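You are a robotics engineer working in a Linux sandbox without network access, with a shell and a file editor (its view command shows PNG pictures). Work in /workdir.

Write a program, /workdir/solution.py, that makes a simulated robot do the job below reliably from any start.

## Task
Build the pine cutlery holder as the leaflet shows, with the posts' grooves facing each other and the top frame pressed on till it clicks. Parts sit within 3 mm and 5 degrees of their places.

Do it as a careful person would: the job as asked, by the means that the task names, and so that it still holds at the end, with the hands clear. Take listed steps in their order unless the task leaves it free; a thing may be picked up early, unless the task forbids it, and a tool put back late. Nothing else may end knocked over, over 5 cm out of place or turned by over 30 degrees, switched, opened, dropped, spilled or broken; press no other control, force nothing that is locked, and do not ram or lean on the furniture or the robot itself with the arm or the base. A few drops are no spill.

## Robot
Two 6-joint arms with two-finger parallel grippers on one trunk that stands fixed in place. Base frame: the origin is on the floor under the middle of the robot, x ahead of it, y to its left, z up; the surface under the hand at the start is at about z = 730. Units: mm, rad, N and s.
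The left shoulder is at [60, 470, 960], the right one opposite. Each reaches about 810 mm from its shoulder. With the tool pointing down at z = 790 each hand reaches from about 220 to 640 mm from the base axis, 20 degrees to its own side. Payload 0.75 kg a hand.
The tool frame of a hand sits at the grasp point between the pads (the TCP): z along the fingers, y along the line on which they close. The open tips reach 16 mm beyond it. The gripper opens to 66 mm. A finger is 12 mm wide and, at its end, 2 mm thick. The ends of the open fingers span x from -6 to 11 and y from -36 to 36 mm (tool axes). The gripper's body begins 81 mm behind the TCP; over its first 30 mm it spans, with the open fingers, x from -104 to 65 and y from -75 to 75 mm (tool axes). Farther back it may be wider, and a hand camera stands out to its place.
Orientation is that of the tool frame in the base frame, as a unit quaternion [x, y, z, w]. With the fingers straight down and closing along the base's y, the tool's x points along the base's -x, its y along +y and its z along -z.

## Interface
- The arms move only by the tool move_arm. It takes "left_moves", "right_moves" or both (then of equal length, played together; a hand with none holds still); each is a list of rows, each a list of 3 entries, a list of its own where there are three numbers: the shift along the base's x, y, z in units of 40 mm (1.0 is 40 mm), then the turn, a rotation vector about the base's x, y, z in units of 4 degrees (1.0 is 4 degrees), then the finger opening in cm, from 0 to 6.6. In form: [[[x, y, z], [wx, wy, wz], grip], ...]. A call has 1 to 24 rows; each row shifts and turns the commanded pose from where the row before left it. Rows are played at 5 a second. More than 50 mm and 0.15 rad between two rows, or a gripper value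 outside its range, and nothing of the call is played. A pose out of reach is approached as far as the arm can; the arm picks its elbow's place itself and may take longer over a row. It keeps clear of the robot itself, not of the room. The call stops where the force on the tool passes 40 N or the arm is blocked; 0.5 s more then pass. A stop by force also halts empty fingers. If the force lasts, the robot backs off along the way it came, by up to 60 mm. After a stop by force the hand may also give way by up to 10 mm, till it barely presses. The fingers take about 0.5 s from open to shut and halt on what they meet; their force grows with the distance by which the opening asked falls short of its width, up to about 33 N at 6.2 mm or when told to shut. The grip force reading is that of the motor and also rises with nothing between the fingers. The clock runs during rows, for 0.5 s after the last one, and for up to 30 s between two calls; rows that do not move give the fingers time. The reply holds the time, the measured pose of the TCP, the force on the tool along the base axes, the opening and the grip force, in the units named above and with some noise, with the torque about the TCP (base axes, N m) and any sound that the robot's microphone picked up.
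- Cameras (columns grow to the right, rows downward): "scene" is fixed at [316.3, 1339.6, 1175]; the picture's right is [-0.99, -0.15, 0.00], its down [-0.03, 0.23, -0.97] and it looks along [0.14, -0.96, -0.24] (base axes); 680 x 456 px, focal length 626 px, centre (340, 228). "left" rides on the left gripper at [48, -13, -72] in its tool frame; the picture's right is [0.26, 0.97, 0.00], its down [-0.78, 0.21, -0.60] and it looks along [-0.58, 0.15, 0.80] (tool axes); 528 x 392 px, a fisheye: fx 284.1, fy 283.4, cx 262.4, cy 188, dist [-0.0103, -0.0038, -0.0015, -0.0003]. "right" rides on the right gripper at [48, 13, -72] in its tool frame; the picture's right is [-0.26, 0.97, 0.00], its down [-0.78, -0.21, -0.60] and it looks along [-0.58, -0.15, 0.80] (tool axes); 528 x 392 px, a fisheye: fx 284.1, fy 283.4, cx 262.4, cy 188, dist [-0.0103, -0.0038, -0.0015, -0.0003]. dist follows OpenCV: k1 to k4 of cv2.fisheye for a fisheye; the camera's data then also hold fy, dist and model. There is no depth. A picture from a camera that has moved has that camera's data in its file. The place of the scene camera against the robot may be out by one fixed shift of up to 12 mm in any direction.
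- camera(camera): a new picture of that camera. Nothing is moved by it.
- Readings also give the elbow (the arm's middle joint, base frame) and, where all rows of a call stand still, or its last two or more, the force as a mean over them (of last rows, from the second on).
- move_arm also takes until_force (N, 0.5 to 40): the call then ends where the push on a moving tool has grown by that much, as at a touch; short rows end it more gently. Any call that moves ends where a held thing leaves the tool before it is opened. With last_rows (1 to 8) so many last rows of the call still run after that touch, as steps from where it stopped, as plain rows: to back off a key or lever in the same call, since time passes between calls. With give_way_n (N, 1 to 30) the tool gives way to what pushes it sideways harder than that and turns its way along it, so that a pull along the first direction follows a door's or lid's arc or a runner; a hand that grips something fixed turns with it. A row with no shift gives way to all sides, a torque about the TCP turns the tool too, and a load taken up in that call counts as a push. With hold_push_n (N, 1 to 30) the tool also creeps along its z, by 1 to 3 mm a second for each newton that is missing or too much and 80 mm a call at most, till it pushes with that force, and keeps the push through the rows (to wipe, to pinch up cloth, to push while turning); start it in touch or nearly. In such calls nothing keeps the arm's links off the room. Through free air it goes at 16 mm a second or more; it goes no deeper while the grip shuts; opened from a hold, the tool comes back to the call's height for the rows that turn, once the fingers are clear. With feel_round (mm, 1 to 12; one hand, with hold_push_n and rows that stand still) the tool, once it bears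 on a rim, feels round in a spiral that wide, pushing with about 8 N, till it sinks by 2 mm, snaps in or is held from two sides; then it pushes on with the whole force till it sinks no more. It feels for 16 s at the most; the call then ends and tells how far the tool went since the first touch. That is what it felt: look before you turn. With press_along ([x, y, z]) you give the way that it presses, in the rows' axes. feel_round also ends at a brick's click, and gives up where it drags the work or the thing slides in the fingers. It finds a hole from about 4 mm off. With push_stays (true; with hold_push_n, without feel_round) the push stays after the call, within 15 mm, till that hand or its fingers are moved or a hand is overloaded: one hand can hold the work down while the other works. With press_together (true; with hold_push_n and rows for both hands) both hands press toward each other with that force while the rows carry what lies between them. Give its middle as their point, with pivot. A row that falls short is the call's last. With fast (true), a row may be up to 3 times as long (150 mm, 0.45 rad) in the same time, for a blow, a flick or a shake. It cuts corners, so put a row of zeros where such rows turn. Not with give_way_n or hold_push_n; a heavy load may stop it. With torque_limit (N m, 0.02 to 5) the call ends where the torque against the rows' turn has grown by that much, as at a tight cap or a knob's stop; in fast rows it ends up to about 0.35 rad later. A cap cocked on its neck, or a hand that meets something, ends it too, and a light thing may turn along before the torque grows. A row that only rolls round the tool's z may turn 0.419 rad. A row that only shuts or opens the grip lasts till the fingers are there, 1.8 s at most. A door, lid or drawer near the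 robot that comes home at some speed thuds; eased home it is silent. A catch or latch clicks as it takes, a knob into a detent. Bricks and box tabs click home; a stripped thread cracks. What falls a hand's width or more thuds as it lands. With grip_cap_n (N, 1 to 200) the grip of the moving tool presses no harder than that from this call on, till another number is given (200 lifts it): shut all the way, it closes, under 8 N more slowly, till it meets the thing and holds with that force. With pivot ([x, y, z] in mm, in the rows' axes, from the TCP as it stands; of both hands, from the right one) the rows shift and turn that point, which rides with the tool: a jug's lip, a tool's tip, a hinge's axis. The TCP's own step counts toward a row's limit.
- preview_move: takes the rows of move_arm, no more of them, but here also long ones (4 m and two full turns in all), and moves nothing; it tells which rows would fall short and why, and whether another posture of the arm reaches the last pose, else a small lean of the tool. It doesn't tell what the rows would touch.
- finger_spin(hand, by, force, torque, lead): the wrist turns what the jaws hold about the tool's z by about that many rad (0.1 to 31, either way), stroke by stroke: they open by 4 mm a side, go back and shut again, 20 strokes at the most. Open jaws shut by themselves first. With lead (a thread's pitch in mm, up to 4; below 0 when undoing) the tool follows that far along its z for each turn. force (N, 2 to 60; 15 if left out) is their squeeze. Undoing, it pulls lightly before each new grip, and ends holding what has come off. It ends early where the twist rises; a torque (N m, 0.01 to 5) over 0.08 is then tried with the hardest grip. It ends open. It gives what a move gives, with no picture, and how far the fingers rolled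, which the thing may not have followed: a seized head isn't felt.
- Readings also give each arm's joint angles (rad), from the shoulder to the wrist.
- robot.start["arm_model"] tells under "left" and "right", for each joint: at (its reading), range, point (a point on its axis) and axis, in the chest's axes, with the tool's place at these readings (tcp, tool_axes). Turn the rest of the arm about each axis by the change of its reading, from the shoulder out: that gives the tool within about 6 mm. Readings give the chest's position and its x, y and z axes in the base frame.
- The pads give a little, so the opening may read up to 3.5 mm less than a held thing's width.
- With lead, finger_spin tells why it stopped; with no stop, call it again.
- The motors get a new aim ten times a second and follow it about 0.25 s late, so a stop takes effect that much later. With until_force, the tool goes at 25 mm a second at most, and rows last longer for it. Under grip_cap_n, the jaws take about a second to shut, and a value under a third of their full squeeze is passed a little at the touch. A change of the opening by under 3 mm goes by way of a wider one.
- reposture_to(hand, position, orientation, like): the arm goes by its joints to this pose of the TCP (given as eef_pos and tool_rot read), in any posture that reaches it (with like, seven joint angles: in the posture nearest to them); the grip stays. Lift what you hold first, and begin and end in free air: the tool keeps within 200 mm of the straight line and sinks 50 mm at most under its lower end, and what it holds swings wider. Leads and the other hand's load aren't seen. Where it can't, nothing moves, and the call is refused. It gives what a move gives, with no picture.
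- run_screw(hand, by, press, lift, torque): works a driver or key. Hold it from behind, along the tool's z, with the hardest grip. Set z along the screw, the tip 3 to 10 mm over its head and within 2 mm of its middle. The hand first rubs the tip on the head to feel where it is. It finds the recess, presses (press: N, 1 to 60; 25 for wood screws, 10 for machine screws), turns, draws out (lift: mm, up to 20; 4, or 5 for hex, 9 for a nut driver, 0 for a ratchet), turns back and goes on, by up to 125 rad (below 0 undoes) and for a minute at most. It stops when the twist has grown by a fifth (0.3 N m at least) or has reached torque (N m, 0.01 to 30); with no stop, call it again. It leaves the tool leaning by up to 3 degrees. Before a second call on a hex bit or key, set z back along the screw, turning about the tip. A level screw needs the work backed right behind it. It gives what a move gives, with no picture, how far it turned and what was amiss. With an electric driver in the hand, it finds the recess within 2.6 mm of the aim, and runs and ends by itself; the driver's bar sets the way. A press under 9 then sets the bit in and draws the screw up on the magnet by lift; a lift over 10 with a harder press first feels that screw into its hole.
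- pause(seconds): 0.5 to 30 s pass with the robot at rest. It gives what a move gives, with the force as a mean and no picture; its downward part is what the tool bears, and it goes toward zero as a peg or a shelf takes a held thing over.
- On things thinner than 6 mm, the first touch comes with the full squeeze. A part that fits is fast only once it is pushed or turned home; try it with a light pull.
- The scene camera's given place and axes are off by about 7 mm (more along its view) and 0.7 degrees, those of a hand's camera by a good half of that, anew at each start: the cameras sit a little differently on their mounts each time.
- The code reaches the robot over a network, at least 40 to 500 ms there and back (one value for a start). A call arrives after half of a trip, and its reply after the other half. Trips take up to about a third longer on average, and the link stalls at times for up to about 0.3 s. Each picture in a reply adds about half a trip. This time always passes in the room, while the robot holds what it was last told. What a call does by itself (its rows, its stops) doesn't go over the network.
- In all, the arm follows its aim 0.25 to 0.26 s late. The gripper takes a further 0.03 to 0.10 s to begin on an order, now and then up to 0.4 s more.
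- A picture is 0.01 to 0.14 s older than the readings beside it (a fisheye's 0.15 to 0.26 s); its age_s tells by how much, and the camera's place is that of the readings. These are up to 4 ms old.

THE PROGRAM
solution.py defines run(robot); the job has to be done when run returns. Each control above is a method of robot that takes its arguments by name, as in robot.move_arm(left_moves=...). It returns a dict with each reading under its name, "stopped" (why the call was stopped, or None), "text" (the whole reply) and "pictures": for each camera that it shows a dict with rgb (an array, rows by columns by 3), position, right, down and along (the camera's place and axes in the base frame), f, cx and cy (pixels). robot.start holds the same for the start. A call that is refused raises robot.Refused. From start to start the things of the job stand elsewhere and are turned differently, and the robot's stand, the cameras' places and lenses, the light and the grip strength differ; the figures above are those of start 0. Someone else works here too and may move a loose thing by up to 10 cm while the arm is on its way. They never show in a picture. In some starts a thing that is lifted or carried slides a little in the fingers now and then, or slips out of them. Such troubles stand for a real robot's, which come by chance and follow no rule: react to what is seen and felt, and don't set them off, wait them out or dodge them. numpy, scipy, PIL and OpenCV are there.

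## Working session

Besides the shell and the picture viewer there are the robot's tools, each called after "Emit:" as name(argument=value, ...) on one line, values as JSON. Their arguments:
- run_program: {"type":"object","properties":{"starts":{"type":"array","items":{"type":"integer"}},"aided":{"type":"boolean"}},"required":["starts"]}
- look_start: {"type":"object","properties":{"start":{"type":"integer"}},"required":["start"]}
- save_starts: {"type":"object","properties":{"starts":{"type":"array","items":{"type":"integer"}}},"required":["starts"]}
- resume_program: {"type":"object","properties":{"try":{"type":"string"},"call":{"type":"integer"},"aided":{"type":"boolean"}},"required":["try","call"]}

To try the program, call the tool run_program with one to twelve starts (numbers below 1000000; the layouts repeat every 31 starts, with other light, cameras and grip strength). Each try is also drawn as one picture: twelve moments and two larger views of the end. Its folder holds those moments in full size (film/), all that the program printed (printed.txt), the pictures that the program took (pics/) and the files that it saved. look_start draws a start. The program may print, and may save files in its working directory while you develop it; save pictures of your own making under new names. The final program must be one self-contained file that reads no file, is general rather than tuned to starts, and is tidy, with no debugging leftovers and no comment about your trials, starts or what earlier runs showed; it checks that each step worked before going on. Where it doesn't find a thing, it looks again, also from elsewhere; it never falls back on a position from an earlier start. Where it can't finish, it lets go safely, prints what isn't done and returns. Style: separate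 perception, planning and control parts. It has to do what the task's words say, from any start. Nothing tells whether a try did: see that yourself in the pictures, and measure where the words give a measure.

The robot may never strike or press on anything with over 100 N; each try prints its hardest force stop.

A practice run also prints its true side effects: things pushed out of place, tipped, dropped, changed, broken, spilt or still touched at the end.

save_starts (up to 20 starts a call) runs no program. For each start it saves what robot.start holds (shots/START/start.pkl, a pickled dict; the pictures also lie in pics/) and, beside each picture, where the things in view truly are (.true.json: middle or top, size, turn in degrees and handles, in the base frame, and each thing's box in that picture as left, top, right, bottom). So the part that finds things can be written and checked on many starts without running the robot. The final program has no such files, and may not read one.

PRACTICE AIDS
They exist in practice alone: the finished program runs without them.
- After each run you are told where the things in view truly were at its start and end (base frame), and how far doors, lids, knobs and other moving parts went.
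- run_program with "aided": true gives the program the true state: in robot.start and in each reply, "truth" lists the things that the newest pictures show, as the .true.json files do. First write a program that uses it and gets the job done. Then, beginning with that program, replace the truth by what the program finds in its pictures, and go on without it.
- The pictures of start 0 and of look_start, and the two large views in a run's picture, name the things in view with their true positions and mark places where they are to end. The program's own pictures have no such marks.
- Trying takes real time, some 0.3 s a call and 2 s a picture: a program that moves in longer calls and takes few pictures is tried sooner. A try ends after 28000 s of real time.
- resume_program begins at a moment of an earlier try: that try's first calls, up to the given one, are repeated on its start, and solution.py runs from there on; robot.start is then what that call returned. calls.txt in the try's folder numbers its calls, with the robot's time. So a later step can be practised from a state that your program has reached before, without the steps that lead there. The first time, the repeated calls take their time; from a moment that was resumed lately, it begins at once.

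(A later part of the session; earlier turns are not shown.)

```bash
cd /workdir; cat dev/src/d_planning.py
```

```text
# ======================================================================================
# Planning
# ======================================================================================

JOINT_LOW, JOINT_HIGH = np.array([-2.9, -1.7, .57, -2.9, .45, -2.9]), np.array([2.9, 1.19, 2.9, 2.9, 2.1, 2.9])
EASY_REACH, HOPELESS = 585.0, 12.0
DAB_LIFT = 26.0                                     # how far the command goes up between two tries at a fit
TRAVEL_Z = TABLE_Z + POST_FOOT + DOWEL_TOP + 25     # whatever travels stays above this height
FINGER_ROOM = 11.0                                  # between an open finger and the part that it takes


def reaches(side, tools):
    joints = joints_for(side, tools)
    return ((joints > JOINT_LOW) & (joints < JOINT_HIGH)).all(-1)


def strain(wrist):
    """The cost of having the wrist that far from the shoulder."""
    distance = np.linalg.norm(wrist, axis=-1)
    return (np.maximum(0, distance - 560) / 40) ** 2 + np.maximum(0, distance - 586) / 3


def capped(cost):
    """A cost that grows ever more slowly, up to that of what cannot be done."""
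    return HOPELESS - HOPELESS / (1 + cost / HOPELESS)


def lifted(side, tool, height):
    """The tool raised, and drawn in towards the shoulder where the arm would not reach otherwise."""
    wrist = wrist_of(side, raised(tool, height))
    limit, out = max(EASY_REACH, np.linalg.norm(wrist_of(side, tool))), np.linalg.norm(wrist[:2])
    excess = max(0, out - np.sqrt(limit ** 2 - wrist[2] ** 2))
    return pose((*(-wrist[:2] * excess / out), height)) @ tool


def view_of(side, target, swing, distance, hang):
    """A pose from which the hand's camera sees a point in the part of its picture that the fingers leave free."""
    ahead = carry(camera_mount(side), distance * np.array([0, -.24, .97]))
    heading = bearing(side, target) + swing - SIGN[side] * 15 * DEG
    tools = [hand_pose(target, heading, lean * DEG) @ pose(-ahead) for lean in range(0, 36, 5)]
    tools = [lifted(side, tool, max(0, TRAVEL_Z + hang - tool[2, 3])) for tool in tools]
    return min(tools, key=lambda tool: strain(wrist_of(side, tool)))


class Grasps:
    """The ways to hold a shape: the tool's poses in its frame, the widths between the pads, and costs.

    Each is given by the point at which the tool's axis meets the shape's top, the headings, how deep
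    the fingertips go, and the width. All come with every lean that the part allows. A grasp costs
    more if the hand's camera has neither of the part's lower corners in view.
    """

    def __init__(self, ways, most_lean, lift_out, corner=0.0):
        options = [(hand_pose(point, heading * DEG, lean * DEG) @ pose((-2, 0, depth - 16)), width,
                    (lean / 25) ** 2 * (1 if lean > 0 else 1.5) + extra)
                   for point, headings, depth, width, extra in ways for heading in headings
                   for lean in range(-30, most_lean + 1, 5)]
        self.tools, self.widths, self.costs = (np.array(column) for column in zip(*options))
        self.lift_out = lift_out
        if corner:
            rays = np.array([carry(invert(tool), np.outer((-1, 1), corner * X)) for tool in self.tools]) - camera_mount('left')[:3, 3]
            angles = np.sort(np.arctan2(-rays[..., 0], rays[..., 2]), axis=1) / DEG
            self.costs += np.minimum(np.maximum(0, np.abs(angles - 12) - 6) / 6 + (0, .4), 1).min(1)


GRASPS = {POST: Grasps([((0, 0, 86), (0, 90, 180, 270), 16, 18, 0)], 45, 20, 3),
          WIDE_PANEL: Grasps([((x, 0, PANEL_HEIGHT), (0, 180), 26, 6, abs(x) / 200) for x in (-37, -27, 27, 37)], 30, 25, 57.5),
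          NARROW_PANEL: Grasps([((x, 0, PANEL_HEIGHT), (0, 180), 26, 6, abs(x) / 200) for x in (-11, 0, 11)], 30, 25, 32.5),
          FRAME: Grasps([((0, 0, 28), (90, 270), 21, 12, 0), ((0, 0, 28), (0, 180), 13, 54, .5)], 30, 12)}


def opening_for(width):
    return min(66.0, width + 2 * FINGER_ROOM)


@functools.cache
def gripper_faces(opening):
    """The gripper's convex pieces as their faces' planes, and all their corners."""
    pieces = sum(gripper_pieces(opening), [])
    return [np.unique(ConvexHull(piece).equations.round(3), axis=0) for piece in pieces], np.concatenate(pieces)


def gaps_to(tools, opening, cloud):
    """How near the gripper comes to each point of a cloud in any of the poses."""
    local = (cloud - tools[:, None, :3, 3]) @ tools[:, :3, :3]
    near = (np.abs(local - (-25, 0, -105)) < (115, 90, 135)).all(2)
    gaps = np.full(near.shape, np.inf)
    gaps[near] = np.min([(local[near] @ faces[:, :3].T + faces[:, 3]).max(1) for faces in gripper_faces(opening)[0]], axis=0)
    return gaps.min(0)


class Transfer:
    """One way to take a part to a place: by which arm, with which grasp, into which slot."""

    def __init__(self, side, part, place, slot, index, cost):
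        self.side, self.part, self.place, self.slot, self.cost = side, part, place, slot, cost
        self.grasp, self.width = GRASPS[part.shape].tools[index], GRASPS[part.shape].widths[index]
        self.blockers = None


class Push:
    """A push with the shut fingertips against a side of the base, and how the base should go under it."""

    GYRATION, TIP_RADIUS, TIP_HEIGHT, RUN_UP = 70.0, 8.0, 11.0, 12.0

    def __init__(self, normal, depth, offset, length):
        self.normal = normal
        self.point = -depth * normal + offset * np.cross(Z, normal)
        lever = np.cross(self.point, normal)[2] / self.GYRATION
        travel = length / (1 + lever ** 2) / 4
        half = upright(0, 0, 0, travel * lever / self.GYRATION / 2)
        self.motion = np.array([np.linalg.matrix_power(half @ pose(travel * normal) @ half, k) for k in range(5)])

    def track(self, base):
        """Where the fingers' axis passes the height of the base's top, from the run-up to the end."""
        centre = self.point - self.TIP_RADIUS * self.normal + BASE_THICKNESS * Z
        return np.r_[[carry(base, centre - self.RUN_UP * self.normal)], carry(base @ self.motion, centre[None])[:, 0]]

    def tools(self, base, heading, lean):
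        tips = 16 - (BASE_THICKNESS - self.TIP_HEIGHT - 5 * np.sin(abs(lean))) / np.cos(lean)
        return np.array([hand_pose(point, heading, lean) @ pose((-3, 0, -tips)) for point in self.track(base)])


PUSHES = [Push(sign * normal, depth, offset, length)
          for normal, depth, offsets in ((X, 80, (-42, -20, 0, 20, 42)), (Y, 55, (-66, -42, -20, 0, 20, 42, 66)))
          for sign in (-1, 1) for offset in offsets for length in (15, 30, 55, 90)]
BASE_RIM = np.array([(x, y, 0) for x in np.linspace(-80, 80, 9) for y in np.linspace(-55, 55, 7) if abs(x) == 80 or abs(y) == 55])
BOARD_CORNERS = np.array([(145 * i, 135 * j, 0) for i, j in CORNERS])


class Planner:
    """Chooses transfers and pushes for the kit as it stands.

    The strip of table that the boards and the base cover at first is the room to work in: in front of
    it the table may end, and behind it other things stand.
    """

    def __init__(self, kit):
        self.kit, self.scene = kit, kit.scene
        covered = np.concatenate([carry(self.scene.pose(board), BOARD_CORNERS) for board in kit.boards]
                                 + [carry(self.scene.pose(kit.base), BASE_RIM)])
        self.front, self.back = covered[:, 0].min(), covered[:, 0].max()
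        self.dead_ends = []

    # ---- keeping clear

    def obstacles(self, places=()):
        """A cloud of points on all that stands on the table or is to fill the places, and each point's owner."""
        things = [(body, carry(self.scene.pose(body), body.shape.skin)) for body in self.scene.bodies() if body.parent not in SIDES]
        things += [(place, carry(self.scene.pose(self.kit.base) @ place.slots[0], place.shape.skin)) for place in places]
        return np.concatenate([cloud for _, cloud in things]), np.repeat([owner for owner, _ in things], [len(cloud) for _, cloud in things])

    def in_room(self, tools, opening):
        x, _, z = carry(tools, gripper_faces(opening)[1]).reshape(-1, 3).T
        height = z - TABLE_Z
        return height.min() > 2 and (x - self.back < np.where(height < 90, 45, 75 + .5 * height)).all()

    def blockers(self, side, tools, opening, obstacles, margin=5.0):
        """What is in the gripper's way in these poses and as it rises from the first and the last; None is the room."""
        tools = np.array(list(tools) + [lifted(side, tools[end], height) for end in {0, len(tools) - 1} for height in (20, 45, 75)])
        cloud, owners = obstacles
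        return set(owners[gaps_to(tools, opening, cloud) < margin]) | (set() if self.in_room(tools, opening) else {None})

    # ---- transfers

    def pick_costs(self, side, part):
        grasps = GRASPS[part.shape]
        tools = self.scene.pose(part) @ grasps.tools
        clear = raised(tools, grasps.lift_out)
        return np.where(reaches(side, tools) & reaches(side, clear), grasps.costs + strain(wrist_of(side, clear)), np.inf)

    def transfers(self, part, place):
        """All that the arms can reach, cheapest first."""
        options = []
        for side, slot in itertools.product(SIDES, place.slots):
            tools = self.scene.pose(self.kit.base) @ slot @ GRASPS[part.shape].tools
            high = raised(tools, place.hover)
            twist = np.abs(joints_for(side, high)[:, 5]) + np.abs(joints_for(side, self.scene.pose(part) @ GRASPS[part.shape].tools)[:, 5])
            costs = self.pick_costs(side, part) + strain(wrist_of(side, high)) + .02 * twist ** 2
            options += [Transfer(side, part, place, slot, index, costs[index])
                        for index in np.flatnonzero(reaches(side, tools) & reaches(side, raised(high, DAB_LIFT - 10)) & np.isfinite(costs))]
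        return sorted(options, key=lambda transfer: transfer.cost)

    def is_free(self, transfer, obstacles, absent):
        if transfer.blockers is None:
            side, opening = transfer.side, opening_for(transfer.width)
            ends = self.scene.pose(transfer.part), self.scene.pose(self.kit.base) @ transfer.slot
            transfer.blockers = set().union(*(self.blockers(side, [end @ transfer.grasp], opening, obstacles) for end in ends))
        return transfer.blockers <= absent

    def plan_transfer(self):
        """The first of the cheapest sequence of transfers for the leaflet's present step, or None."""
        places = self.kit.steps_left()[0]
        parts, obstacles = self.kit.spare(places[0].shape), self.obstacles(places)
        options = {pair: self.transfers(*pair) for pair in itertools.product(parts, places)}

        @functools.cache
        def finish(taken, empty):
            outcomes = [(HOPELESS * len(empty) * (1 + .1 * len(empty)), None)]
            for part, place in [(part, place) for part, place in options if part not in taken and place in empty]:
                absent = taken | empty | {part}
                transfer = next((option for option in options[part, place] if self.is_free(option, obstacles, absent)), None)
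                if transfer:
                    far = np.linalg.norm(carry(self.scene.pose(self.kit.base), transfer.slot[:3, 3]) - SHOULDER[transfer.side])
                    cost = capped(transfer.cost) * (1 + .1 * len(empty)) - 3e-4 * far * len(empty)
                    outcomes.append((cost + finish(taken | {part}, empty - {place})[0], transfer))
            return min(outcomes, key=lambda outcome: outcome[0])

        return finish(frozenset(), frozenset(places))[1]

    # ---- bringing the base within reach

    def awkwardness(self, bases, rest):
        """For each pose of the base, about what the next transfer would cost, and a share of those after it."""
        total = np.zeros(len(bases))
        for number, places in enumerate(self.kit.steps_left()):
            parts = self.kit.spare(places[0].shape)
            costs = np.full((len(parts), len(places), len(bases)), np.inf)
            for side in SIDES if parts else ():
                picks = np.array([self.pick_costs(side, part) for part in parts])
                useful = picks.min(0) < min(picks.min(1).max() + 3, HOPELESS)
                for k, slot in [(k, slot) for k, place in enumerate(places) for slot in place.slots if useful.any()]:
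                    tools = raised(slot, places[k].hover) @ GRASPS[places[k].shape].tools[useful]
                    wrists = carry(bases, tools[:, :3, 3] - HAND * tools[:, :3, 2]) - SHOULDER[side]
                    backward = ((tools[:, :3, 0] @ bases[:, :2, :3].transpose(0, 2, 1)) * wrists[..., :2]).sum(2) > 350
                    costs[:, k] = np.minimum(costs[:, k], (picks[:, None, useful] + strain(wrists) + 9 * backward).min(2))
            orders = np.array(list(itertools.permutations(range(len(parts)), len(places))))
            if len(orders):
                chosen = capped(costs)[orders, np.arange(len(places))]
                total += (.12 * chosen.sum(1) if number else rest * chosen.sum(1) + (1 - rest) * chosen.min(1)).min(0)
        for count, dead_end in self.dead_ends:
            if count == len(self.kit.filled):
                total += HOPELESS * (np.linalg.norm(carry(bases, BASE_RIM) - carry(dead_end, BASE_RIM), axis=2).max(1) < 25)
        return total

    def shun(self):
        """Notes that the next part cannot be fitted with the base where it is."""
        self.dead_ends.append((len(self.kit.filled), self.scene.pose(self.kit.base)))

    def crowding(self, bases):
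        """The cost of the base coming near a board or the ends of the room."""
        rims = carry(bases, BASE_RIM)
        gaps = [(np.abs(carry(invert(self.scene.pose(board)), rims)[..., :2]) - BOARD_CORNERS[2, :2]).max(2).min(1) - 7
                for board in self.kit.boards] + [rims[..., 0].min(1) - self.front, self.back - rims[..., 0].max(1)]
        return .01 * (np.minimum(gaps, 0) ** 2).sum(0)

    def slides(self, count=200, effort=1.0):
        """The ways along which the base could slide to better poses, and what each would gain."""
        base = self.scene.pose(self.kit.base)
        steps = np.array(list(itertools.product(range(-180, 181, 12), range(-96, 97, 8), range(-168, 169, 12))), float)

        def moved(steps):
            bases = np.tile(base, steps.shape[:-1] + (1, 1))
            bases[..., :3, :3] = about_z(steps[..., 2] * DEG) @ base[:3, :3]
            bases[..., :2, 3] += steps[..., :2]
            return bases

        steps = steps[self.crowding(moved(steps)) < 1]
        gains = (self.awkwardness(base[None], .5) - self.awkwardness(moved(steps), .5) - self.crowding(moved(steps))
                 - effort - np.abs(steps) @ (.001, .001, .004))
        best = np.argsort(-gains)[:(gains > 0).sum()]
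        best = best[np.unique((len(best) * np.linspace(0, 1, count, endpoint=False) ** 3).astype(int))] if len(best) else best
        shares = np.linspace(0, 1, 9)[:, None]
        bulges = np.array(list(itertools.product((0, 18, 36), (0, -18, 18, -36, 36), [0])))[:, None] * np.sin(np.pi * shares) ** .5
        ways = moved(steps[best, None, None] * shares + bulges)
        squeezes = self.crowding(ways.reshape(-1, 4, 4)).reshape(ways.shape[:3]).max(2) - self.crowding(base[None])
        squeezes = 2 * np.maximum(squeezes, 0) + .003 * np.abs(bulges).sum(2).max(1)
        return ways[np.arange(len(best)), squeezes.argmin(1)], gains[best] - squeezes.min(1)

    def plan_slide(self):
        """A fitted part to slide the base by, as a transfer to its own place, and the base's way; or None."""
        ways, gains = self.slides()
        ways, gains, options = ways[gains > 0], gains[gains > 0], []
        cloud, owners = obstacles = self.obstacles()
        aside = np.isin(owners, self.scene.family(self.kit.base), invert=True)
        for side, (place, part) in itertools.product(SIDES, self.kit.filled.items() if len(ways) else ()):
            picks = self.pick_costs(side, part) + .5 * (part.shape is POST)
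            for index in np.flatnonzero(picks < 6):
                handle = Transfer(side, part, place, self.kit.slots[part], index, picks[index])
                tools = ways @ handle.slot @ handle.grasp
                steady = np.abs(np.diff(joints_for(side, tools), axis=1)).max((1, 2)) < 1
                merits = (gains - .15 * (handle.cost + strain(wrist_of(side, tools)).max(1))) * steady * reaches(side, raised(tools, 20)).all(1)
                options += [(merits[k], handle, ways[k]) for k in np.argsort(-merits)[:3] if merits[k] > 0]
        for _, handle, way in sorted(options, key=lambda option: -option[0]):
            if self.is_free(handle, obstacles, {handle.part}) and not self.blockers(
                    handle.side, way @ handle.slot @ handle.grasp, opening_for(handle.width), (cloud[aside], owners[aside]), 10):
                return handle, way
        return None

    def push_by(self, push, obstacles):
        """The arm and the tool's poses for a push, or None if no arm can make it."""
        base, options = self.scene.pose(self.kit.base), []
        for side, swing, lean in itertools.product(SIDES, range(-150, 151, 30), range(-30, 41, 10)):
            tools = push.tools(base, bearing(side, base[:3, 3]) + swing * DEG, lean * DEG)
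            if reaches(side, tools).all():
                options.append(((lean / 25) ** 2 + (swing / 120) ** 2 + strain(wrist_of(side, tools)).max(), side, tools))
        others = tuple(column[obstacles[1] != self.kit.base] for column in obstacles)
        return next(((side, tools) for _, side, tools in sorted(options, key=lambda option: option[0])
                     if not self.blockers(side, tools, 0.0, others, margin=10)), None)

    def plan_push(self, depth=4, beam=50, effort=.4):
        """The first push of the best short series, with its arm and poses; None if the base is best left alone."""
        motions = np.array([push.motion[1:] for push in PUSHES])
        points = np.array([push.point for push in PUSHES])
        bases, spent, firsts = self.scene.pose(self.kit.base)[None], np.zeros(1), None
        stay, merits = (self.awkwardness(bases, .1) + self.crowding(bases))[0], np.full(len(PUSHES), np.inf)
        for _ in range(depth):
            paths = (bases[:, None, None] @ motions).reshape(-1, 4, 4, 4)
            far = np.min([np.linalg.norm((carry(bases, points) - SHOULDER[side])[..., :2], axis=2) for side in SIDES], axis=0)
            spent = (spent[:, None] + effort + (np.maximum(0, far - 640) / 30) ** 2).ravel() \
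                + self.crowding(paths.reshape(-1, 4, 4)).reshape(-1, 4).max(1)
            bases, firsts = paths[:, -1], np.arange(len(PUSHES)) if firsts is None else np.repeat(firsts, len(PUSHES))
            order = np.argsort(spent)
            cells = np.round(np.c_[bases[:, :2, 3] / 8, bases[:, :2, 0] * 10][order])
            keep = order[np.unique(cells, axis=0, return_index=True)[1]]
            keep = keep[spent[keep] < stay]
            if not len(keep):
                break
            totals = spent[keep] + self.awkwardness(bases[keep], .1)
            np.minimum.at(merits, firsts[keep], totals)
            keep = keep[np.argsort(totals)[:beam]]
            bases, spent, firsts = bases[keep], spent[keep], firsts[keep]
        obstacles = self.obstacles()
        for index in np.argsort(merits)[:(merits < stay - effort).sum()]:
            way = self.push_by(PUSHES[index], obstacles)
            if way:
                return PUSHES[index], *way
        return None


class Aim:
    """Where to try a fit next, given that the pictures may be a little off and which tries were blocked."""

    def __init__(self, place):
        self.place, random = place, np.random.default_rng(1)
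        scale = np.where(np.arange(600) < 450, 1, 2.6)[:, None]
        self.guesses = random.normal(size=(600, 3)) * (*(.5 * place.play), .25 / max(np.abs(place.mates).max(), 30)) * scale
        self.weights, self.blocked, self.point = np.ones(len(self.guesses)), 0, np.zeros(3)

    def worst(self, misses):
        """How far the worst mate is off as a share of its play, for misses in x, y and yaw."""
        mates = self.place.mates[:, 1::-1] * (-1, 1)
        return np.abs((misses[..., None, :2] + misses[..., None, 2:] * mates) / self.place.play).max((-1, -2))

    def chance(self, misses, blur):
        return 1 / (1 + np.exp(np.clip((self.worst(misses) - 1) / blur, -30, 30)))

    def blocked_at(self, miss):
        self.blocked += 1
        self.weights *= 1 - .7 * self.chance(miss - self.guesses, .2)
        tries = np.r_[np.zeros((1, 3)), self.guesses[::3]]
        self.point = tries[(self.chance(tries[:, None] - self.guesses, .4) @ self.weights).argmax()]
```

```bash
cd /workdir; cat dev/src/e_control.py
```

```text
# ======================================================================================
# Control
# ======================================================================================

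STIFFNESS = np.array([60, 240, 220, 45, 70, 12]) * 1e3      # N mm for each rad that a joint is pushed aside
FRICTION = np.array([4, 11, 7, 2, 1.5, 3.5]) * 1e-3         # rad by which a joint trails its aim
LEVERS = np.array([500, 500, 400, 280, 280, 230])           # about how many mm the hand moves for each rad
SLACK = 13.0                                                # mm of command that friction swallows between down and up
NO_FORCE = np.zeros(3)


class Trouble(Exception):
    """A step went wrong in a way that may be put right by trying anew."""


def sag(side, joints):
    """How far the arm's weight turns each joint from its aim."""
    tool, axes, _ = arm_chain(side, joints)
    hand = axes @ np.cross(tool[:3, 2], -Z)
    fore, upper = np.sin(joints[1] + joints[2]), np.sin(joints[1] + .197)
    return 1e-3 * np.array([0, 17 * upper + 10 * fore, 8 * fore + 4 * hand[2], 6 * hand[3], 8 * hand[4], 0])


def command_for(side, joints, way=0.0, force=NO_FORCE):
    """The command that holds the soft joints at these readings, as they move that way and the fingertips push."""
    tool, axes, points = arm_chain(side, joints)
    give = np.cross(axes, carry(tool, 16 * Z) - points) @ force / STIFFNESS
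    return tool_at(side, joints + FRICTION * way - sag(side, joints) + give)


class Hands:
    """Moves the arms by poses as they truly are, and takes their pictures.

    The robot takes steps of its command and never tells the command itself, so that is kept here and
    set right by where the arms come to rest.
    """

    def __init__(self, robot, scene):
        self.robot, self.scene, self.reply = robot, scene, robot.start
        self.command = {side: command_for(side, scene.joints[side]) for side in SIDES}
        self.grip, self.white = dict.fromkeys(SIDES, 66.0), dict.fromkeys(SIDES)
        self.clicks = 0

    def call(self, name, **arguments):
        self.reply = getattr(self.robot, name)(**arguments)
        self.scene.joints = {side: read_joints(self.reply, side) for side in SIDES}
        self.clicks += 'snap' in self.reply['text'] or 'click' in self.reply['text']

    def picture(self, side):
        picture = Picture(self.robot.camera(camera=side)['pictures'][side], self.reply, side, self.white[side])
        self.white[side] = picture.white
        self.scene.take_in(picture)
        return picture

    def width(self, side):
        return self.reply[side + '_grip_width']

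    def upthrust(self, side):
        return self.reply[side + '_contact_force'][2]

    def readings_for(self, side, tool):
        return joints_for(side, tool) - self.scene.offsets[side]

    # ---- rows

    def rows_to(self, side, target):
        """The rows of move_arm that take the command to a pose."""
        command = self.command[side]
        shift, spin = target[:3, 3] - command[:3, 3], turn_vector(target[:3, :3] @ command[:3, :3].T)
        count = int(1 + max(np.linalg.norm(shift) / 48, np.linalg.norm(spin) / .145))
        shift, spin = np.round(shift / count / 40, 3), np.round(spin / count / (4 * DEG), 3)
        self.command[side] = pose(command[:3, 3] + 40 * count * shift, turn(4 * DEG * count * spin) @ command[:3, :3])
        return [[shift.tolist(), spin.tolist(), self.grip[side] / 10]] * count

    def play(self, side, *legs):
        """Plays lists of commands, in as few calls as will not break a list in two."""
        batches = [[]]
        for leg in legs:
            rows = [row for target in leg for row in self.rows_to(side, target)]
            if batches[-1] and len(batches[-1]) + len(rows) > 24:
                batches.append([])
            batches[-1] += rows
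        for rows in [batch[start:start + 24] for batch in batches for start in range(0, len(batch), 24)]:
            self.call('move_arm', **{side + '_moves': rows})
            if self.reply['stopped'] or 'out of reach' in self.reply['text']:
                self.command[side] = tool_at(side, self.scene.joints[side])
                raise Trouble(f"the {side} arm's move ended early: {self.reply['stopped'] or 'out of reach'}")

    def set_grip(self, side, opening):
        self.grip[side] = opening
        self.play(side, [self.command[side]])

    # ---- moves through the air

    def reposture(self, side, tool):
        """A move by the robot's own planner, after which the command is known for certain."""
        joints = self.readings_for(side, tool)
        command = command_for(side, joints)
        self.call('reposture_to', hand=side, position=command[:3, 3].tolist(), like=np.insert(joints, 2, 0).tolist(),
                  orientation=Rotation.from_matrix(command[:3, :3]).as_quat().tolist())
        self.command[side] = command

    def paced(self, side, tools, speed):
        """Readings along a way through the poses that starts and ends softly, by about so many mm a row."""
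        joints = np.array([self.readings_for(side, tool) for tool in tools])
        marks = np.r_[0, np.cumsum(np.abs(np.diff(joints, axis=0) * LEVERS).max(1) + 1e-6)]
        stations = (1 - np.cos(np.linspace(0, np.pi, int(2.9 + marks[-1] / speed))[1:])) / 2 * marks[-1]
        return np.array([np.interp(stations, marks, column) for column in joints.T]).T

    def follow(self, side, *legs, force=NO_FORCE, learn=.7):
        """Takes the joints along lists of readings, leading each in the way that it has to go."""
        commands, last, way = [], self.scene.joints[side], np.zeros(6)
        for leg in legs:
            commands.append([])
            for joints in leg:
                moving = np.abs(joints - last) * LEVERS > .6
                way, last = np.where(moving, np.sign(joints - last), way), np.where(moving, joints, last)
                commands[-1].append(command_for(side, joints, way, force))
        commands[-1] += 2 * commands[-1][-1:] + [command_for(side, joints, .3 * way, force)]
        self.play(side, *commands)
        missed = learn * np.abs(way) * (self.scene.joints[side] - joints)
        self.command[side] = self.command[side] @ invert(tool_at(side, joints)) @ tool_at(side, joints + missed)

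    def glide(self, side, tool, speed=15.0, **options):
        start = self.scene.pose(side)
        self.follow(side, self.paced(side, [blend(start, tool, share) for share in np.linspace(0, 1, 6)], speed), **options)

    def hang(self, side):
        """How far below the TCP the fingers or what they hold may reach."""
        return max([25.0] + [self.scene.pose(side)[2, 3] - carry(self.scene.pose(body), body.shape.skin)[:, 2].min()
                             for body in self.scene.bodies() if body.parent == side])

    def rise(self, side):
        tool = self.scene.pose(side)
        self.follow(side, self.paced(side, self.way_up(side, tool), 8))

    def way_up(self, side, tool):
        """Poses from this one up to where the hand and its load pass over all that stands on the table."""
        return [lifted(side, tool, height) for height in np.linspace(0, max(0, TRAVEL_Z + self.hang(side) - tool[2, 3]), 6)]

    def travel(self, side, tool):
        up, down = self.way_up(side, self.scene.pose(side)), self.way_up(side, tool)
        legs = [leg for leg in (up, [up[-1], down[-1]], down[::-1]) if leg[0] is up[-1] or leg[0][2, 3] != leg[-1][2, 3]]
        self.follow(side, *[self.paced(side, leg, 28) for leg in legs])

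    # ---- moves in touch

    def approach(self, side, target):
        """The commands by which a dab comes to its target: aside, above, there."""
        top = raised(target, DAB_LIFT)
        run_up = about_z(bearing(side, target[:3, 3])) @ (-14, -10, 0)
        return pose(top[:3, 3] + run_up, about_z(1.2 * DEG) @ top[:3, :3]), top, target

    def dab_command(self, side, tool):
        """The command with which a dab should end at this pose."""
        joints, lead = self.readings_for(side, tool), np.zeros(6)
        for step in np.diff(joints_for(side, np.array(2 * self.approach(side, tool_at(side, joints)))), axis=0):
            lead = np.clip(lead + step, -FRICTION, FRICTION)
        return command_for(side, joints, lead / FRICTION)

    def dab(self, side, target):
        """Goes up, swings out and in again, and comes straight down to a command.

        Friction then acts alike each time, so that the miss of one dab corrects the next.
        """
        aside, top, _ = self.approach(side, target)
        up = raised(self.command[side], top[2, 3] - self.command[side][2, 3])
        self.play(side, [up, up, aside, aside, top, top, top] + [blend(top, target, share) for share in (.4, .75, 1)])

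    def shift_height(self, side, change, speed=4.0, aside=0.0):
        """Moves the command straight up or down, or a little aslant."""
        shares = np.linspace(0, 1, int(2 + abs(change) / speed))[1:]
        self.play(side, [pose(share * (change * Z + aside)) @ self.command[side] for share in shares])
```

```bash
cd /workdir; cat dev/src/f_job.py; cat dev/hooks.py dev/hook.py dev/build.py dev/ed.py
```

```text
# ======================================================================================
# The job
# ======================================================================================

PARKED = {side: hand_pose((250, 470 * SIGN[side], 1080)) for side in SIDES}
OUTLOOKS = [(400, 270), (300, 180), (500, 180), (300, 400), (500, 400), (400, -270)]
ALL_ROUND, HALF_ROUND = np.arange(-180, 180, 10) * DEG, np.arange(-90, 90, 10) * DEG
MOST_SETBACKS = 14


class Job:
    def __init__(self, robot):
        self.scene = Scene({side: read_joints(robot.start, side) for side in SIDES})
        self.hands, self.kit = Hands(robot, self.scene), Kit(self.scene)
        self.planner, self.out, self.held = None, set(SIDES), None

    # ---- looking

    def look(self, side, *heads):
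        """Takes a picture and fits these things to it, with all that stands on them."""
        picture = self.hands.picture(side)
        self.scene.fit([picture], [body for head in heads for body in self.scene.family(head)])
        return picture

    def shows(self, picture, body, fewest=12):
        """Whether the picture bears out the body; None if too little of it should be in sight."""
        runs, edges, tint = self.scene.support([picture], body)
        return None if runs < fewest else bool(edges > .45 and edges + min(tint, .7) > 1.05)

    def use(self, side):
        """Gets the other arm out of this one's way."""
        if OTHER[side] in self.out:
            self.hands.travel(OTHER[side], PARKED[OTHER[side]])
        self.out = {side}

    def view(self, side, point, swing, distance):
        """A picture of a point from above, to which nothing is fitted yet."""
        self.use(side)
        self.hands.travel(side, view_of(side, point, swing, distance, self.hands.hang(side)))
        if not (self.held and self.held.side == side):
            self.hands.set_grip(side, 66)
        return self.hands.picture(side)

    def search(self, body, centre, radius, yaws, side=None):
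        """Finds a thing near a point, looking from several sides if need be."""
        first, last_seen = side or nearer_side(centre), body.local
        for side, swing, farther in ((first, 0, 0), (first, 35, 40), (first, -35, 40), (OTHER[first], 0, 40), (first, 0, 120)):
            self.scene.forget(body)
            picture = self.view(side, centre, swing * DEG, 200 + radius + body.shape.size + farther)
            self.scene.fit([picture], [member for board in self.kit.boards for member in self.scene.family(board)])
            if self.scene.locate(picture, body, centre, radius, yaws):
                return picture
        self.scene.put(body, None, last_seen, spread(5, .2, .1, 3))
        raise Trouble(f'the {body.name} was not found')

    def find_board(self, board, sign):
        self.scene.forget(board)
        for x, y in OUTLOOKS:
            centre = np.array([x, sign * y, TABLE_Z])
            side = nearer_side(centre)
            picture = self.view(side, centre, -bearing(side, centre), 480)
            self.scene.fit_mount(picture)
            if self.scene.locate(picture, board, centre, 180, ALL_ROUND):
                return self.search(board, board.local[:3, 3], 108, yaw_of(board.local) + HALF_ROUND[7:12])
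        raise Trouble(f'the {board.name} was not found')

    def survey(self):
        kit = self.kit
        for side in sorted(SIDES, key=lambda side: -SIGN[side] * self.scene.pose(side)[1, 3]):
            self.hands.reposture(side, PARKED[side])
        self.out = set()
        self.find_board(kit.boards[1], -1)
        self.search(kit.frame, carry(kit.boards[1].local, np.array([80, 20, BOARD_THICKNESS])), 120, HALF_ROUND)
        self.find_board(kit.boards[0], 1)
        self.search(kit.base, np.mean([board.local[:3, 3] for board in kit.boards], axis=0) + 20 * X, 130, HALF_ROUND)
        self.planner = Planner(kit)

    def take_stock(self):
        """Finds all loose things anew, near where they were last seen."""
        for body in (*self.kit.boards, self.kit.frame, self.kit.base):
            if body.parent is None:
                self.search(body, body.local[:3, 3], 120, yaw_of(body.local) + HALF_ROUND)

    # ---- bringing the base within reach

    def push_base(self, push, side, tools):
        base, hands = self.kit.base, self.hands
        planned = self.scene.pose(base)
        self.use(side)
        hands.set_grip(side, 0)
        hands.travel(side, raised(tools[0], 40))
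        if self.shows(self.look(side, base, *self.kit.boards), base) is False:
            raise Trouble('the base is not where it was')
        tools = self.scene.pose(base) @ invert(planned) @ tools
        hands.glide(side, tools[0], 8)
        way = tools[-1][:3, 3] - tools[0][:3, 3]
        hands.follow(side, hands.paced(side, tools, 6), force=way / np.linalg.norm(way), learn=0)
        hands.glide(side, pose(-8 * way / np.linalg.norm(way) + 4 * Z) @ self.scene.pose(side), learn=0)
        expected = self.scene.pose(base) @ push.motion[-1]
        self.search(base, expected[:3, 3], 54, yaw_of(expected) + HALF_ROUND[5:14], side)

    def slide_base(self, handle, way):
        """Slides the base along a way by one of its parts, then sets that part straight in its fit again."""
        side, base, hands, scene = handle.side, self.kit.base, self.hands, self.scene
        self.pick(handle, 3)
        hold = invert(scene.pose(base)) @ scene.pose(side)
        way = way @ [blend(invert(way[0]) @ scene.pose(base), pose(), share) for share in np.linspace(0, 1, len(way))]
        hands.follow(side, hands.paced(side, way @ hold, 8), learn=0)
        moved = scene.pose(side) @ invert(hold)
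        scene.put(base, None, upright(*moved[:2, 3], base.local[2, 3], yaw_of(moved)), spread(1.5, .3, .1, .5))
        scene.let_swing(base, handle.slot[:3, 3], 6 * DEG if handle.part.shape is POST else 1.5 * DEG)
        self.watch(handle, give=4)
        for _ in range(4):
            if np.abs(self.miss(handle)[3:]).max() < 1.2 * DEG:
                break
            hands.glide(side, self.tool_for(handle, 4), 5, learn=0)
            self.watch(handle, give=4)
        self.push_home(handle)
        self.release(handle)

    # ---- taking a part to its place

    def pick(self, transfer, lift):
        side, part, hands, scene = transfer.side, transfer.part, self.hands, self.scene
        grasp = lambda: scene.pose(part) @ transfer.grasp
        self.use(side)
        hands.grip[side] = opening_for(transfer.width)
        hands.travel(side, lifted(side, grasp(), 60))
        if not self.shows(self.look(side, part.root()), part):
            raise Trouble(f'the {transfer.place.name} is not where it was')
        for attempt in range(4):
            hands.glide(side, grasp(), 9)
            self.look(side, part.root())
            if np.abs(offset(grasp(), scene.pose(side)) / (2.5, 1.2, 3, DEG, 2 * DEG, DEG)).max() < 1:
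                break
        hands.set_grip(side, 0)
        if not -3.8 < hands.width(side) - transfer.width < 2.5:
            raise Trouble(f'the fingers shut to {hands.width(side)} mm on the {transfer.place.name}')
        self.held = transfer
        self.kit.unsettle(part)
        scene.hand_over(part, side, spread(1, .7, 1, 1.5))
        hands.glide(side, raised(scene.pose(side), lift), 5, learn=0)
        self.look(side, part)

    def miss(self, transfer):
        """The part's shift and turn from its seat."""
        return offset(self.kit.seat(transfer.place, transfer.slot), self.scene.pose(transfer.part))

    def height(self, transfer):
        """How high the highest of the part's mates is above its seat."""
        return carry(nudge(self.miss(transfer)), transfer.place.mates)[:, 2].max()

    def tool_for(self, transfer, height, aim=(0, 0, 0)):
        """The tool's pose that has the held part so high above its seat, off by x, y and yaw."""
        return self.kit.seat(transfer.place, transfer.slot) @ upright(aim[0], aim[1], height, aim[2]) @ invert(transfer.part.local)

    def watch(self, transfer, give=1.0):
        """Looks at the held part and the holder, which may have given way since the last look."""
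        scene, base, part = self.scene, self.kit.base, transfer.part
        self.kit.rattle()
        picture = self.hands.picture(transfer.side)
        before, outcomes = scene.save(), []
        shaded = part.shape is FRAME and self.height(transfer) < 25
        heads = [head for head in (part, base)[:2 - shaded] if scene.runs_in_sight(picture, scene.family(head)) >= 20]
        for amount in (give, 8, 30):
            scene.restore(before)
            scene.let_slip(part, amount)
            scene.loosen(base, min(amount, 8) * spread(.4, 0, 0, .3) * (.2 if shaded else 1))
            scene.fit([picture], scene.family(base) + [part])
            merits = [scene.merit([picture], scene.family(head)) for head in heads]
            outcomes.append((sum(merits) - .04 * len(outcomes), merits, scene.save()))
            if min(merits, default=1) > .68:
                break
        _, merits, outcome = max(outcomes, key=lambda outcome: outcome[0])
        scene.restore(outcome)
        for head, merit in zip(heads, merits):
            if merit < .42:
                raise Trouble(f'the {head.name} is not where it should be')
        return picture

    def carry_over(self, transfer):
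        side, place = transfer.side, transfer.place
        self.use(side)
        self.hands.travel(side, lifted(side, self.tool_for(transfer, place.hover), 22))
        self.watch(transfer, give=4)
        self.hands.glide(side, self.tool_for(transfer, place.hover + 2), 6)
        self.watch(transfer)

    def corrected(self, transfer, command, tool, aim):
        """A dab's command, changed by what the part missed its aim by when the tool came to that pose.

        Small misses are partly chance and count less. Tilts too small for the arm are left out.
        """
        height = offset(self.kit.seat(transfer.place, transfer.slot), tool @ transfer.part.local)[2]
        goal = self.tool_for(transfer, height, aim)
        foot, wanted = (carry(frame, transfer.part.local[:3, 3]) for frame in (tool, goal))
        spin = turn_vector(goal[:3, :3] @ tool[:3, :3].T)
        spin *= np.clip(np.abs(spin) / DEG, .5, 1) * (np.abs(spin) > (.7 * DEG, .7 * DEG, 0))
        shift = np.clip(np.linalg.norm(wanted - foot) / 3, .5, .9) * (wanted - foot) - np.cross(spin, foot - tool[:3, 3])
        return pose(command[:3, 3] + shift, turn(spin) @ command[:3, :3])

    def lower(self, transfer, aim, tolerance):
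        """Lowers the part by small steps for as long as it keeps to its aim and nothing holds it up.

        Returns whether it went in, and the tool's pose when it last hung free.
        """
        mouth, lag = transfer.place.mouth, 0.0
        free, tried = self.scene.pose(transfer.side), self.miss(transfer)[[0, 1, 5]]
        while (above := self.height(transfer) - mouth) > -3.5:
            if lag > 1.9:
                aim.blocked_at(tried)
                return False, free
            if above > .7 and lag < 1:
                free, tried = self.scene.pose(transfer.side), self.miss(transfer)[[0, 1, 5]]
                if aim.worst(tried - aim.point) > tolerance + .12 * max(above - 3, 0):
                    return False, free
            step = np.clip(above - 2.5, 2, 9)
            self.hands.shift_height(transfer.side, -step)
            self.watch(transfer)
            lag = max(0, lag + min(step, 2) - (above + mouth - self.height(transfer)) - .2)
        return True, free

    def enter(self, transfer):
        """Lines the part up over the mouth of its fit and lowers it gently, anew till it goes in."""
        side, place, hands, aim = transfer.side, transfer.place, self.hands, Aim(transfer.place)
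        command, misses = hands.dab_command(side, self.tool_for(transfer, place.hover)), 0
        for _ in range(45):
            hands.dab(side, command)
            if not misses:
                self.watch(transfer)
            height, blocked = self.miss(transfer)[2], aim.blocked
            entered, free = self.lower(transfer, aim, .7 + .04 * misses)
            if entered:
                return
            misses = misses + 1 if aim.blocked == blocked else 0
            command = self.corrected(transfer, raised(command, .4 * (place.hover - height)), free, aim.point)
        raise Trouble(f'the {place.name} did not go in')

    def push_home(self, transfer):
        """Pushes the part down its fit, keeping it on its line, till it bears on something; the frame till it clicks."""
        side, hands = transfer.side, self.hands
        free, pressed, stride = hands.upthrust(side), 0.0, 8
        silent = lambda: transfer.part.shape is FRAME and not hands.clicks
        while pressed < 11 + 12 * silent() and (pressed < 1.5 or hands.upthrust(side) - free < 6 + 12 * silent()):
            height, (x, y, *_) = self.height(transfer), self.miss(transfer)
            step = min(stride, max(height, 0) + 3.5)
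            aside = self.kit.seat(transfer.place, transfer.slot)[:3, :3] @ np.clip((-.7 * x, -.7 * y, 0), -1.5, 1.5)
            hands.shift_height(side, -step, aside=aside * (height > 8))
            self.watch(transfer, give=2)
            sank = height - self.height(transfer)
            pressed = pressed + step - sank if sank < .4 * step or height - sank < 1 else 0.0
            free, stride = min(free, hands.upthrust(side)), 4 if pressed else min(stride + 6, 20)
        if self.height(transfer) > 3 or silent():
            raise Trouble(f'the {transfer.place.name} stuck on its way down')
        hands.shift_height(side, min(pressed, 8) + SLACK / 2, 8)

    def release(self, transfer):
        side, part = transfer.side, transfer.part
        self.hands.set_grip(side, opening_for(transfer.width))
        self.held = None
        self.kit.settle(transfer.place, transfer.slot, part)
        self.hands.glide(side, lifted(side, self.scene.pose(side), 55), 10, learn=0)
        self.scene.loosen(self.kit.base, spread(1, 0, 0, .7))
        if self.shows(self.look(side, self.kit.base), part) is False:
            raise Trouble(f'the {transfer.place.name} does not stand in its place')

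    def fit_part(self, transfer):
        if not self.held:
            self.pick(transfer, GRASPS[transfer.part.shape].lift_out)
        self.carry_over(transfer)
        self.hands.clicks = 0
        self.enter(transfer)
        self.push_home(transfer)
        self.release(transfer)

    # ---- the whole

    def advance(self):
        """Fits the next part, after moving the base if that makes it much easier."""
        planner = self.planner
        for _ in range(0 if self.held else 8):
            if not self.kit.filled and (push := planner.plan_push()):
                self.push_base(*push)
            elif self.kit.filled and (slide := planner.plan_slide()):
                self.slide_base(*slide)
            else:
                break
        transfer = self.held or planner.plan_transfer()
        if not transfer:
            planner.shun()
            raise Trouble(f'no arm can fit the {self.kit.steps_left()[0][0].name}')
        self.fit_part(transfer)

    def recover(self):
        """Takes the hands out of the work and looks at everything anew."""
        hands = self.hands
        for side in self.out:
            if not (self.held and self.held.side == side) and hands.grip[side] == 0 and hands.width(side) > 1.5:
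                hands.set_grip(side, opening_for(hands.width(side)))
            hands.rise(side)
        self.take_stock()

    def build(self):
        for setbacks in range(MOST_SETBACKS):
            try:
                if not self.planner:
                    self.survey()
                elif setbacks:
                    self.recover()
                while self.kit.steps_left():
                    self.advance()
                break
            except Trouble as trouble:
                print(f'Setback: {trouble}.')
        for side in self.out:
            self.hands.travel(side, PARKED[side])


def run(robot):
    Job(robot).build()
# dev instrumentation: logging, overlays, checkpoints
import os, traceback
_print=print
def print(*a,**k):
    if 'file' not in k and a and isinstance(a[0],str) and not a[0].startswith('['):
        log(*a); Dev.line+=f' <{Dev.robot.n}:{a[0].replace("Setback: ","").replace("the ","")}>'; return
    _print(*a,**k)
def extra(o): return [l[:150] for l in o['text'].split('\n') if l.strip() and not l.startswith(('left_','right_','time','chest','left joints','right joints')) and 'stops so far' not in l]
class Dev: line=''; ims=[]; sheets=0; robot=None; job=None; quiet=open('detail.txt','w')
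def log(*a): print(f"[{Dev.robot.n} t{Dev.job.hands.reply['time']:.0f}]",*a,file=Dev.quiet,flush=True)
def say(*a): log(*a); print(f"[{Dev.robot.n} t{Dev.job.hands.reply['time']:.0f}]",*a)
def f6(v): return ' '.join(f'{x:.2f}' for x in np.r_[v[:3],v[3:]/DEG])
def flush_ims(force=False):
    if len(Dev.ims)>=12 or (force and Dev.ims): sheet(Dev.ims,4,f'ov{Dev.sheets:02d}.jpg'); Dev.sheets+=1; Dev.ims=[]
def hook(cls,name,after=None,before=None):
    f=getattr(cls,name)
    def g(self,*a,**k):
        if before: before(self,*a,**k)
        r=f(self,*a,**k)
        if after: after(self,r,*a,**k)
        return r
    setattr(cls,name,g)
def sup(S,p,b): r,e,t=S.support([p],b); return f'{b.name}:{r}/{e:.2f}/{t:.2f}'
def a_look(j,p,side,*heads):
    who=sys._getframe(2).f_code.co_name; Dev.pic=p
    Dev.ims.append(draw(j.scene,p,1,text=f'{Dev.robot.n} {who}')); flush_ims()
    if who!='watch': log('look',who,f'ov{Dev.sheets}',*[sup(j.scene,p,h) for h in heads if h.known])
hook(Job,'look',a_look)
hook(Job,'view',lambda j,r,*a:setattr(Dev,'pic',r))
def a_locate(S,r,p,body,*a,**k):
    ps=[p]
    log('locate',body.name,r,*([f6(offset(pose(),S.pose(body))),sup(S,ps[0],body)] if r else [])); Dev.ims.append(draw(S,ps[0],1,text=f'{Dev.robot.n} locate {body.name} {r}')); flush_ims()
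hook(Scene,'locate',a_locate)
def a_watch(j,r,t,**k):
    o=j.hands.reply; Dev.pic=r; Dev.ims.append(draw(j.scene,r,1,text=f'{Dev.robot.n} watch')); flush_ims()
    log(' ',sys._getframe(2).f_code.co_name,Dev.dz,f'h {j.height(t):.1f}','seen',f6(j.miss(t)),'| read',Dev.read,'| held',f6(offset(pose(8*Z),t.part.local@t.grasp@pose(8*Z))),'| F',np.round(o[t.side+'_contact_force']),f'{j.scene.merit([r],[t.part]):.2f} {j.scene.merit([r],j.scene.family(j.kit.base)):.2f}')
hook(Job,'watch',a_watch,lambda j,t,**k:setattr(Dev,'read',' '.join(f'{x:.1f}' for x in j.miss(t)[:3])))
fb=lambda b:f'({b[0,3]:.0f},{b[1,3]:.0f},{yaw_of(b)/DEG:.0f})'
def b_push(j,push,side,tools): checkpoint(j); b=j.kit.base.local; Dev.line+=f' P{side[0]}{lean_of(tools[0])}'; log('== push',side,lean_of(tools[0]),'at',push.point[:2],fb(b),'->',fb(b@push.motion[-1]))
hook(Job,'push_base',None,b_push)
def b_slide(j,t,way): b_fit(j,t); Dev.line+=f' [S{t.side[0]}{lean_of(t.grasp)}{t.place.name[0]}]'; log('== slide',fb(way[0]),'->',fb(way[-1]))
hook(Job,'slide_base',lambda j,r,t,way:log('slid to',fb(j.kit.base.local),'final',f6(offset(t.slot,t.part.local))),b_slide)
def b_fit(j,t): checkpoint(j); Dev.t=t; Dev.dz=''; Dev.dabs=Dev.tries=0; log('==',t.place.name,t.side,t.part.name,'lean',lean_of(t.grasp),'at',t.grasp[:3,3].round(),'slot',t.slot[:2,3],f'cost {t.cost:.1f}')
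def a_fit(j,r,t): Dev.line+=f' {t.place.name[0]}{t.side[0]}{lean_of(t.grasp)}:{Dev.dabs}'+(f'b{Dev.tries}' if Dev.tries else ''); log('fitted',t.place.name,'dabs',Dev.dabs,'blocked',Dev.tries,'final',f6(offset(t.slot,t.part.local)),sup(j.scene,Dev.pic,t.part))
hook(Job,'fit_part',a_fit,b_fit)
hook(Hands,'dab',lambda *a:(setattr(Dev,'dabs',Dev.dabs+1),setattr(Dev,'dz',''),log('  dab',f6(Dev.job.miss(Dev.t)))))
hook(Aim,'blocked_at',lambda *a:(setattr(Dev,'tries',Dev.tries+1),log('   blocked',a[2])))
hook(Hands,'shift_height',lambda h,r,side,c,*a,**k:setattr(Dev,'dz',f'dz {c:.1f}'))
hook(Hands,'set_grip',lambda h,r,side,o: o==0 and log('shut',h.width(side),h.reply[side+'_grasp_force']))
PLACES=sum(LEAFLET,[])
def checkpoint(j):
    if j.held: return
    S=j.scene; nm=lambda p:p.name if isinstance(p,Body) else p
    pickle.dump(dict(nodes=[(nm(n.parent),n.local,n.known) for n in S.nodes],S={k:v for k,v in vars(S).items() if k in('joints','joints_seen','offsets','covariance')},
        H={k:v for k,v in vars(j.hands).items() if k not in('robot','scene','reply')},filled={PLACES.index(p):b.name for p,b in j.kit.filled.items()},
        P={k:v for k,v in vars(j.planner).items() if k not in('kit','scene')},J={k:v for k,v in vars(j).items() if k not in('scene','hands','kit','planner','held')},time=j.hands.reply['time'],n=Dev.robot.n),open(f'cp{Dev.robot.n}.pkl','wb'))
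def load_checkpoint(j,fn):
    d=pickle.load(open(fn,'rb')); S=j.scene; B={n.name:n for n in S.nodes}
    for n,(p,l,k) in zip(S.nodes,d['nodes']): n.parent,n.local,n.known=B.get(p,p),l,k
    vars(S).update(d['S']); vars(j.hands).update(d['H']); vars(j).update(d['J']); j.kit.filled={PLACES[i]:B[n] for i,n in d['filled'].items()}
    for p,b in j.kit.filled.items(): j.kit.settle(p,min(p.slots,key=lambda own:np.abs(own-b.local)[:3,:3].sum()),b)
    j.planner=Planner(j.kit); vars(j.planner).update(d['P']); return d
class Spy2(Spy):
    def __getattr__(self,name):
        f=getattr(self.r,name)
        def g(**a):
            o=f(**a); self.n+=1; self.log.append((name,a,{k:v for k,v in o.items() if k!='pictures'}))
            if name!='camera' and (extra(o) or o['stopped']): log('   !',o['stopped'] or '',extra(o)); Dev.line+=' !'+';'.join(e.replace('heard: ','')[:50] for e in extra(o))
            return o
        return g
def run(robot):
    Dev.robot=robot=Spy2(robot); robot.log=[]; Dev.job=j=Job(robot); t=time.time()
    try:
        if robot.start['time']>1:
            d=load_checkpoint(j,open('/workdir/dev/resume.txt').read().strip()); robot.n=d['n']; say('resumed',d['time'])
        globals().get('experiment',Job.build)(j)
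    except Exception: say(traceback.format_exc()[-900:])
    finally: flush_ims(True); robot.dump(); say(Dev.line,f'| cpu {time.process_time():.0f}s')
exec(open('/workdir/dev/tools.py').read())
exec(open('/workdir/dev/hooks.py').read())
import sys,glob
def source(extra=()):
    return ''.join(open(f).read() for f in sorted(glob.glob('/workdir/dev/src/*.py'))+list(extra))
if __name__=='__main__':
    open('/workdir/solution.py','w').write(source(sys.argv[1:]).rstrip()+'\n')
def sub(fn,a,b):
    fn='/workdir/dev/'+fn; s=open(fn).read(); assert s.count(a)==1,(fn,a,s.count(a)); open(fn,'w').write(s.replace(a,b))
def between(fn,a,b,new):
    fn='/workdir/dev/'+fn; s=open(fn).read(); assert s.count(a)==1,(fn,a,s.count(a)); i=s.index(a); j=s.index(b,i) if b else len(s); open(fn,'w').write(s[:i]+new+s[j:])
A,B,C,D,E,F,H='src/a_geometry.py','src/b_kit.py','src/c_perception.py','src/d_planning.py','src/e_control.py','src/f_job.py','hooks.py'
```

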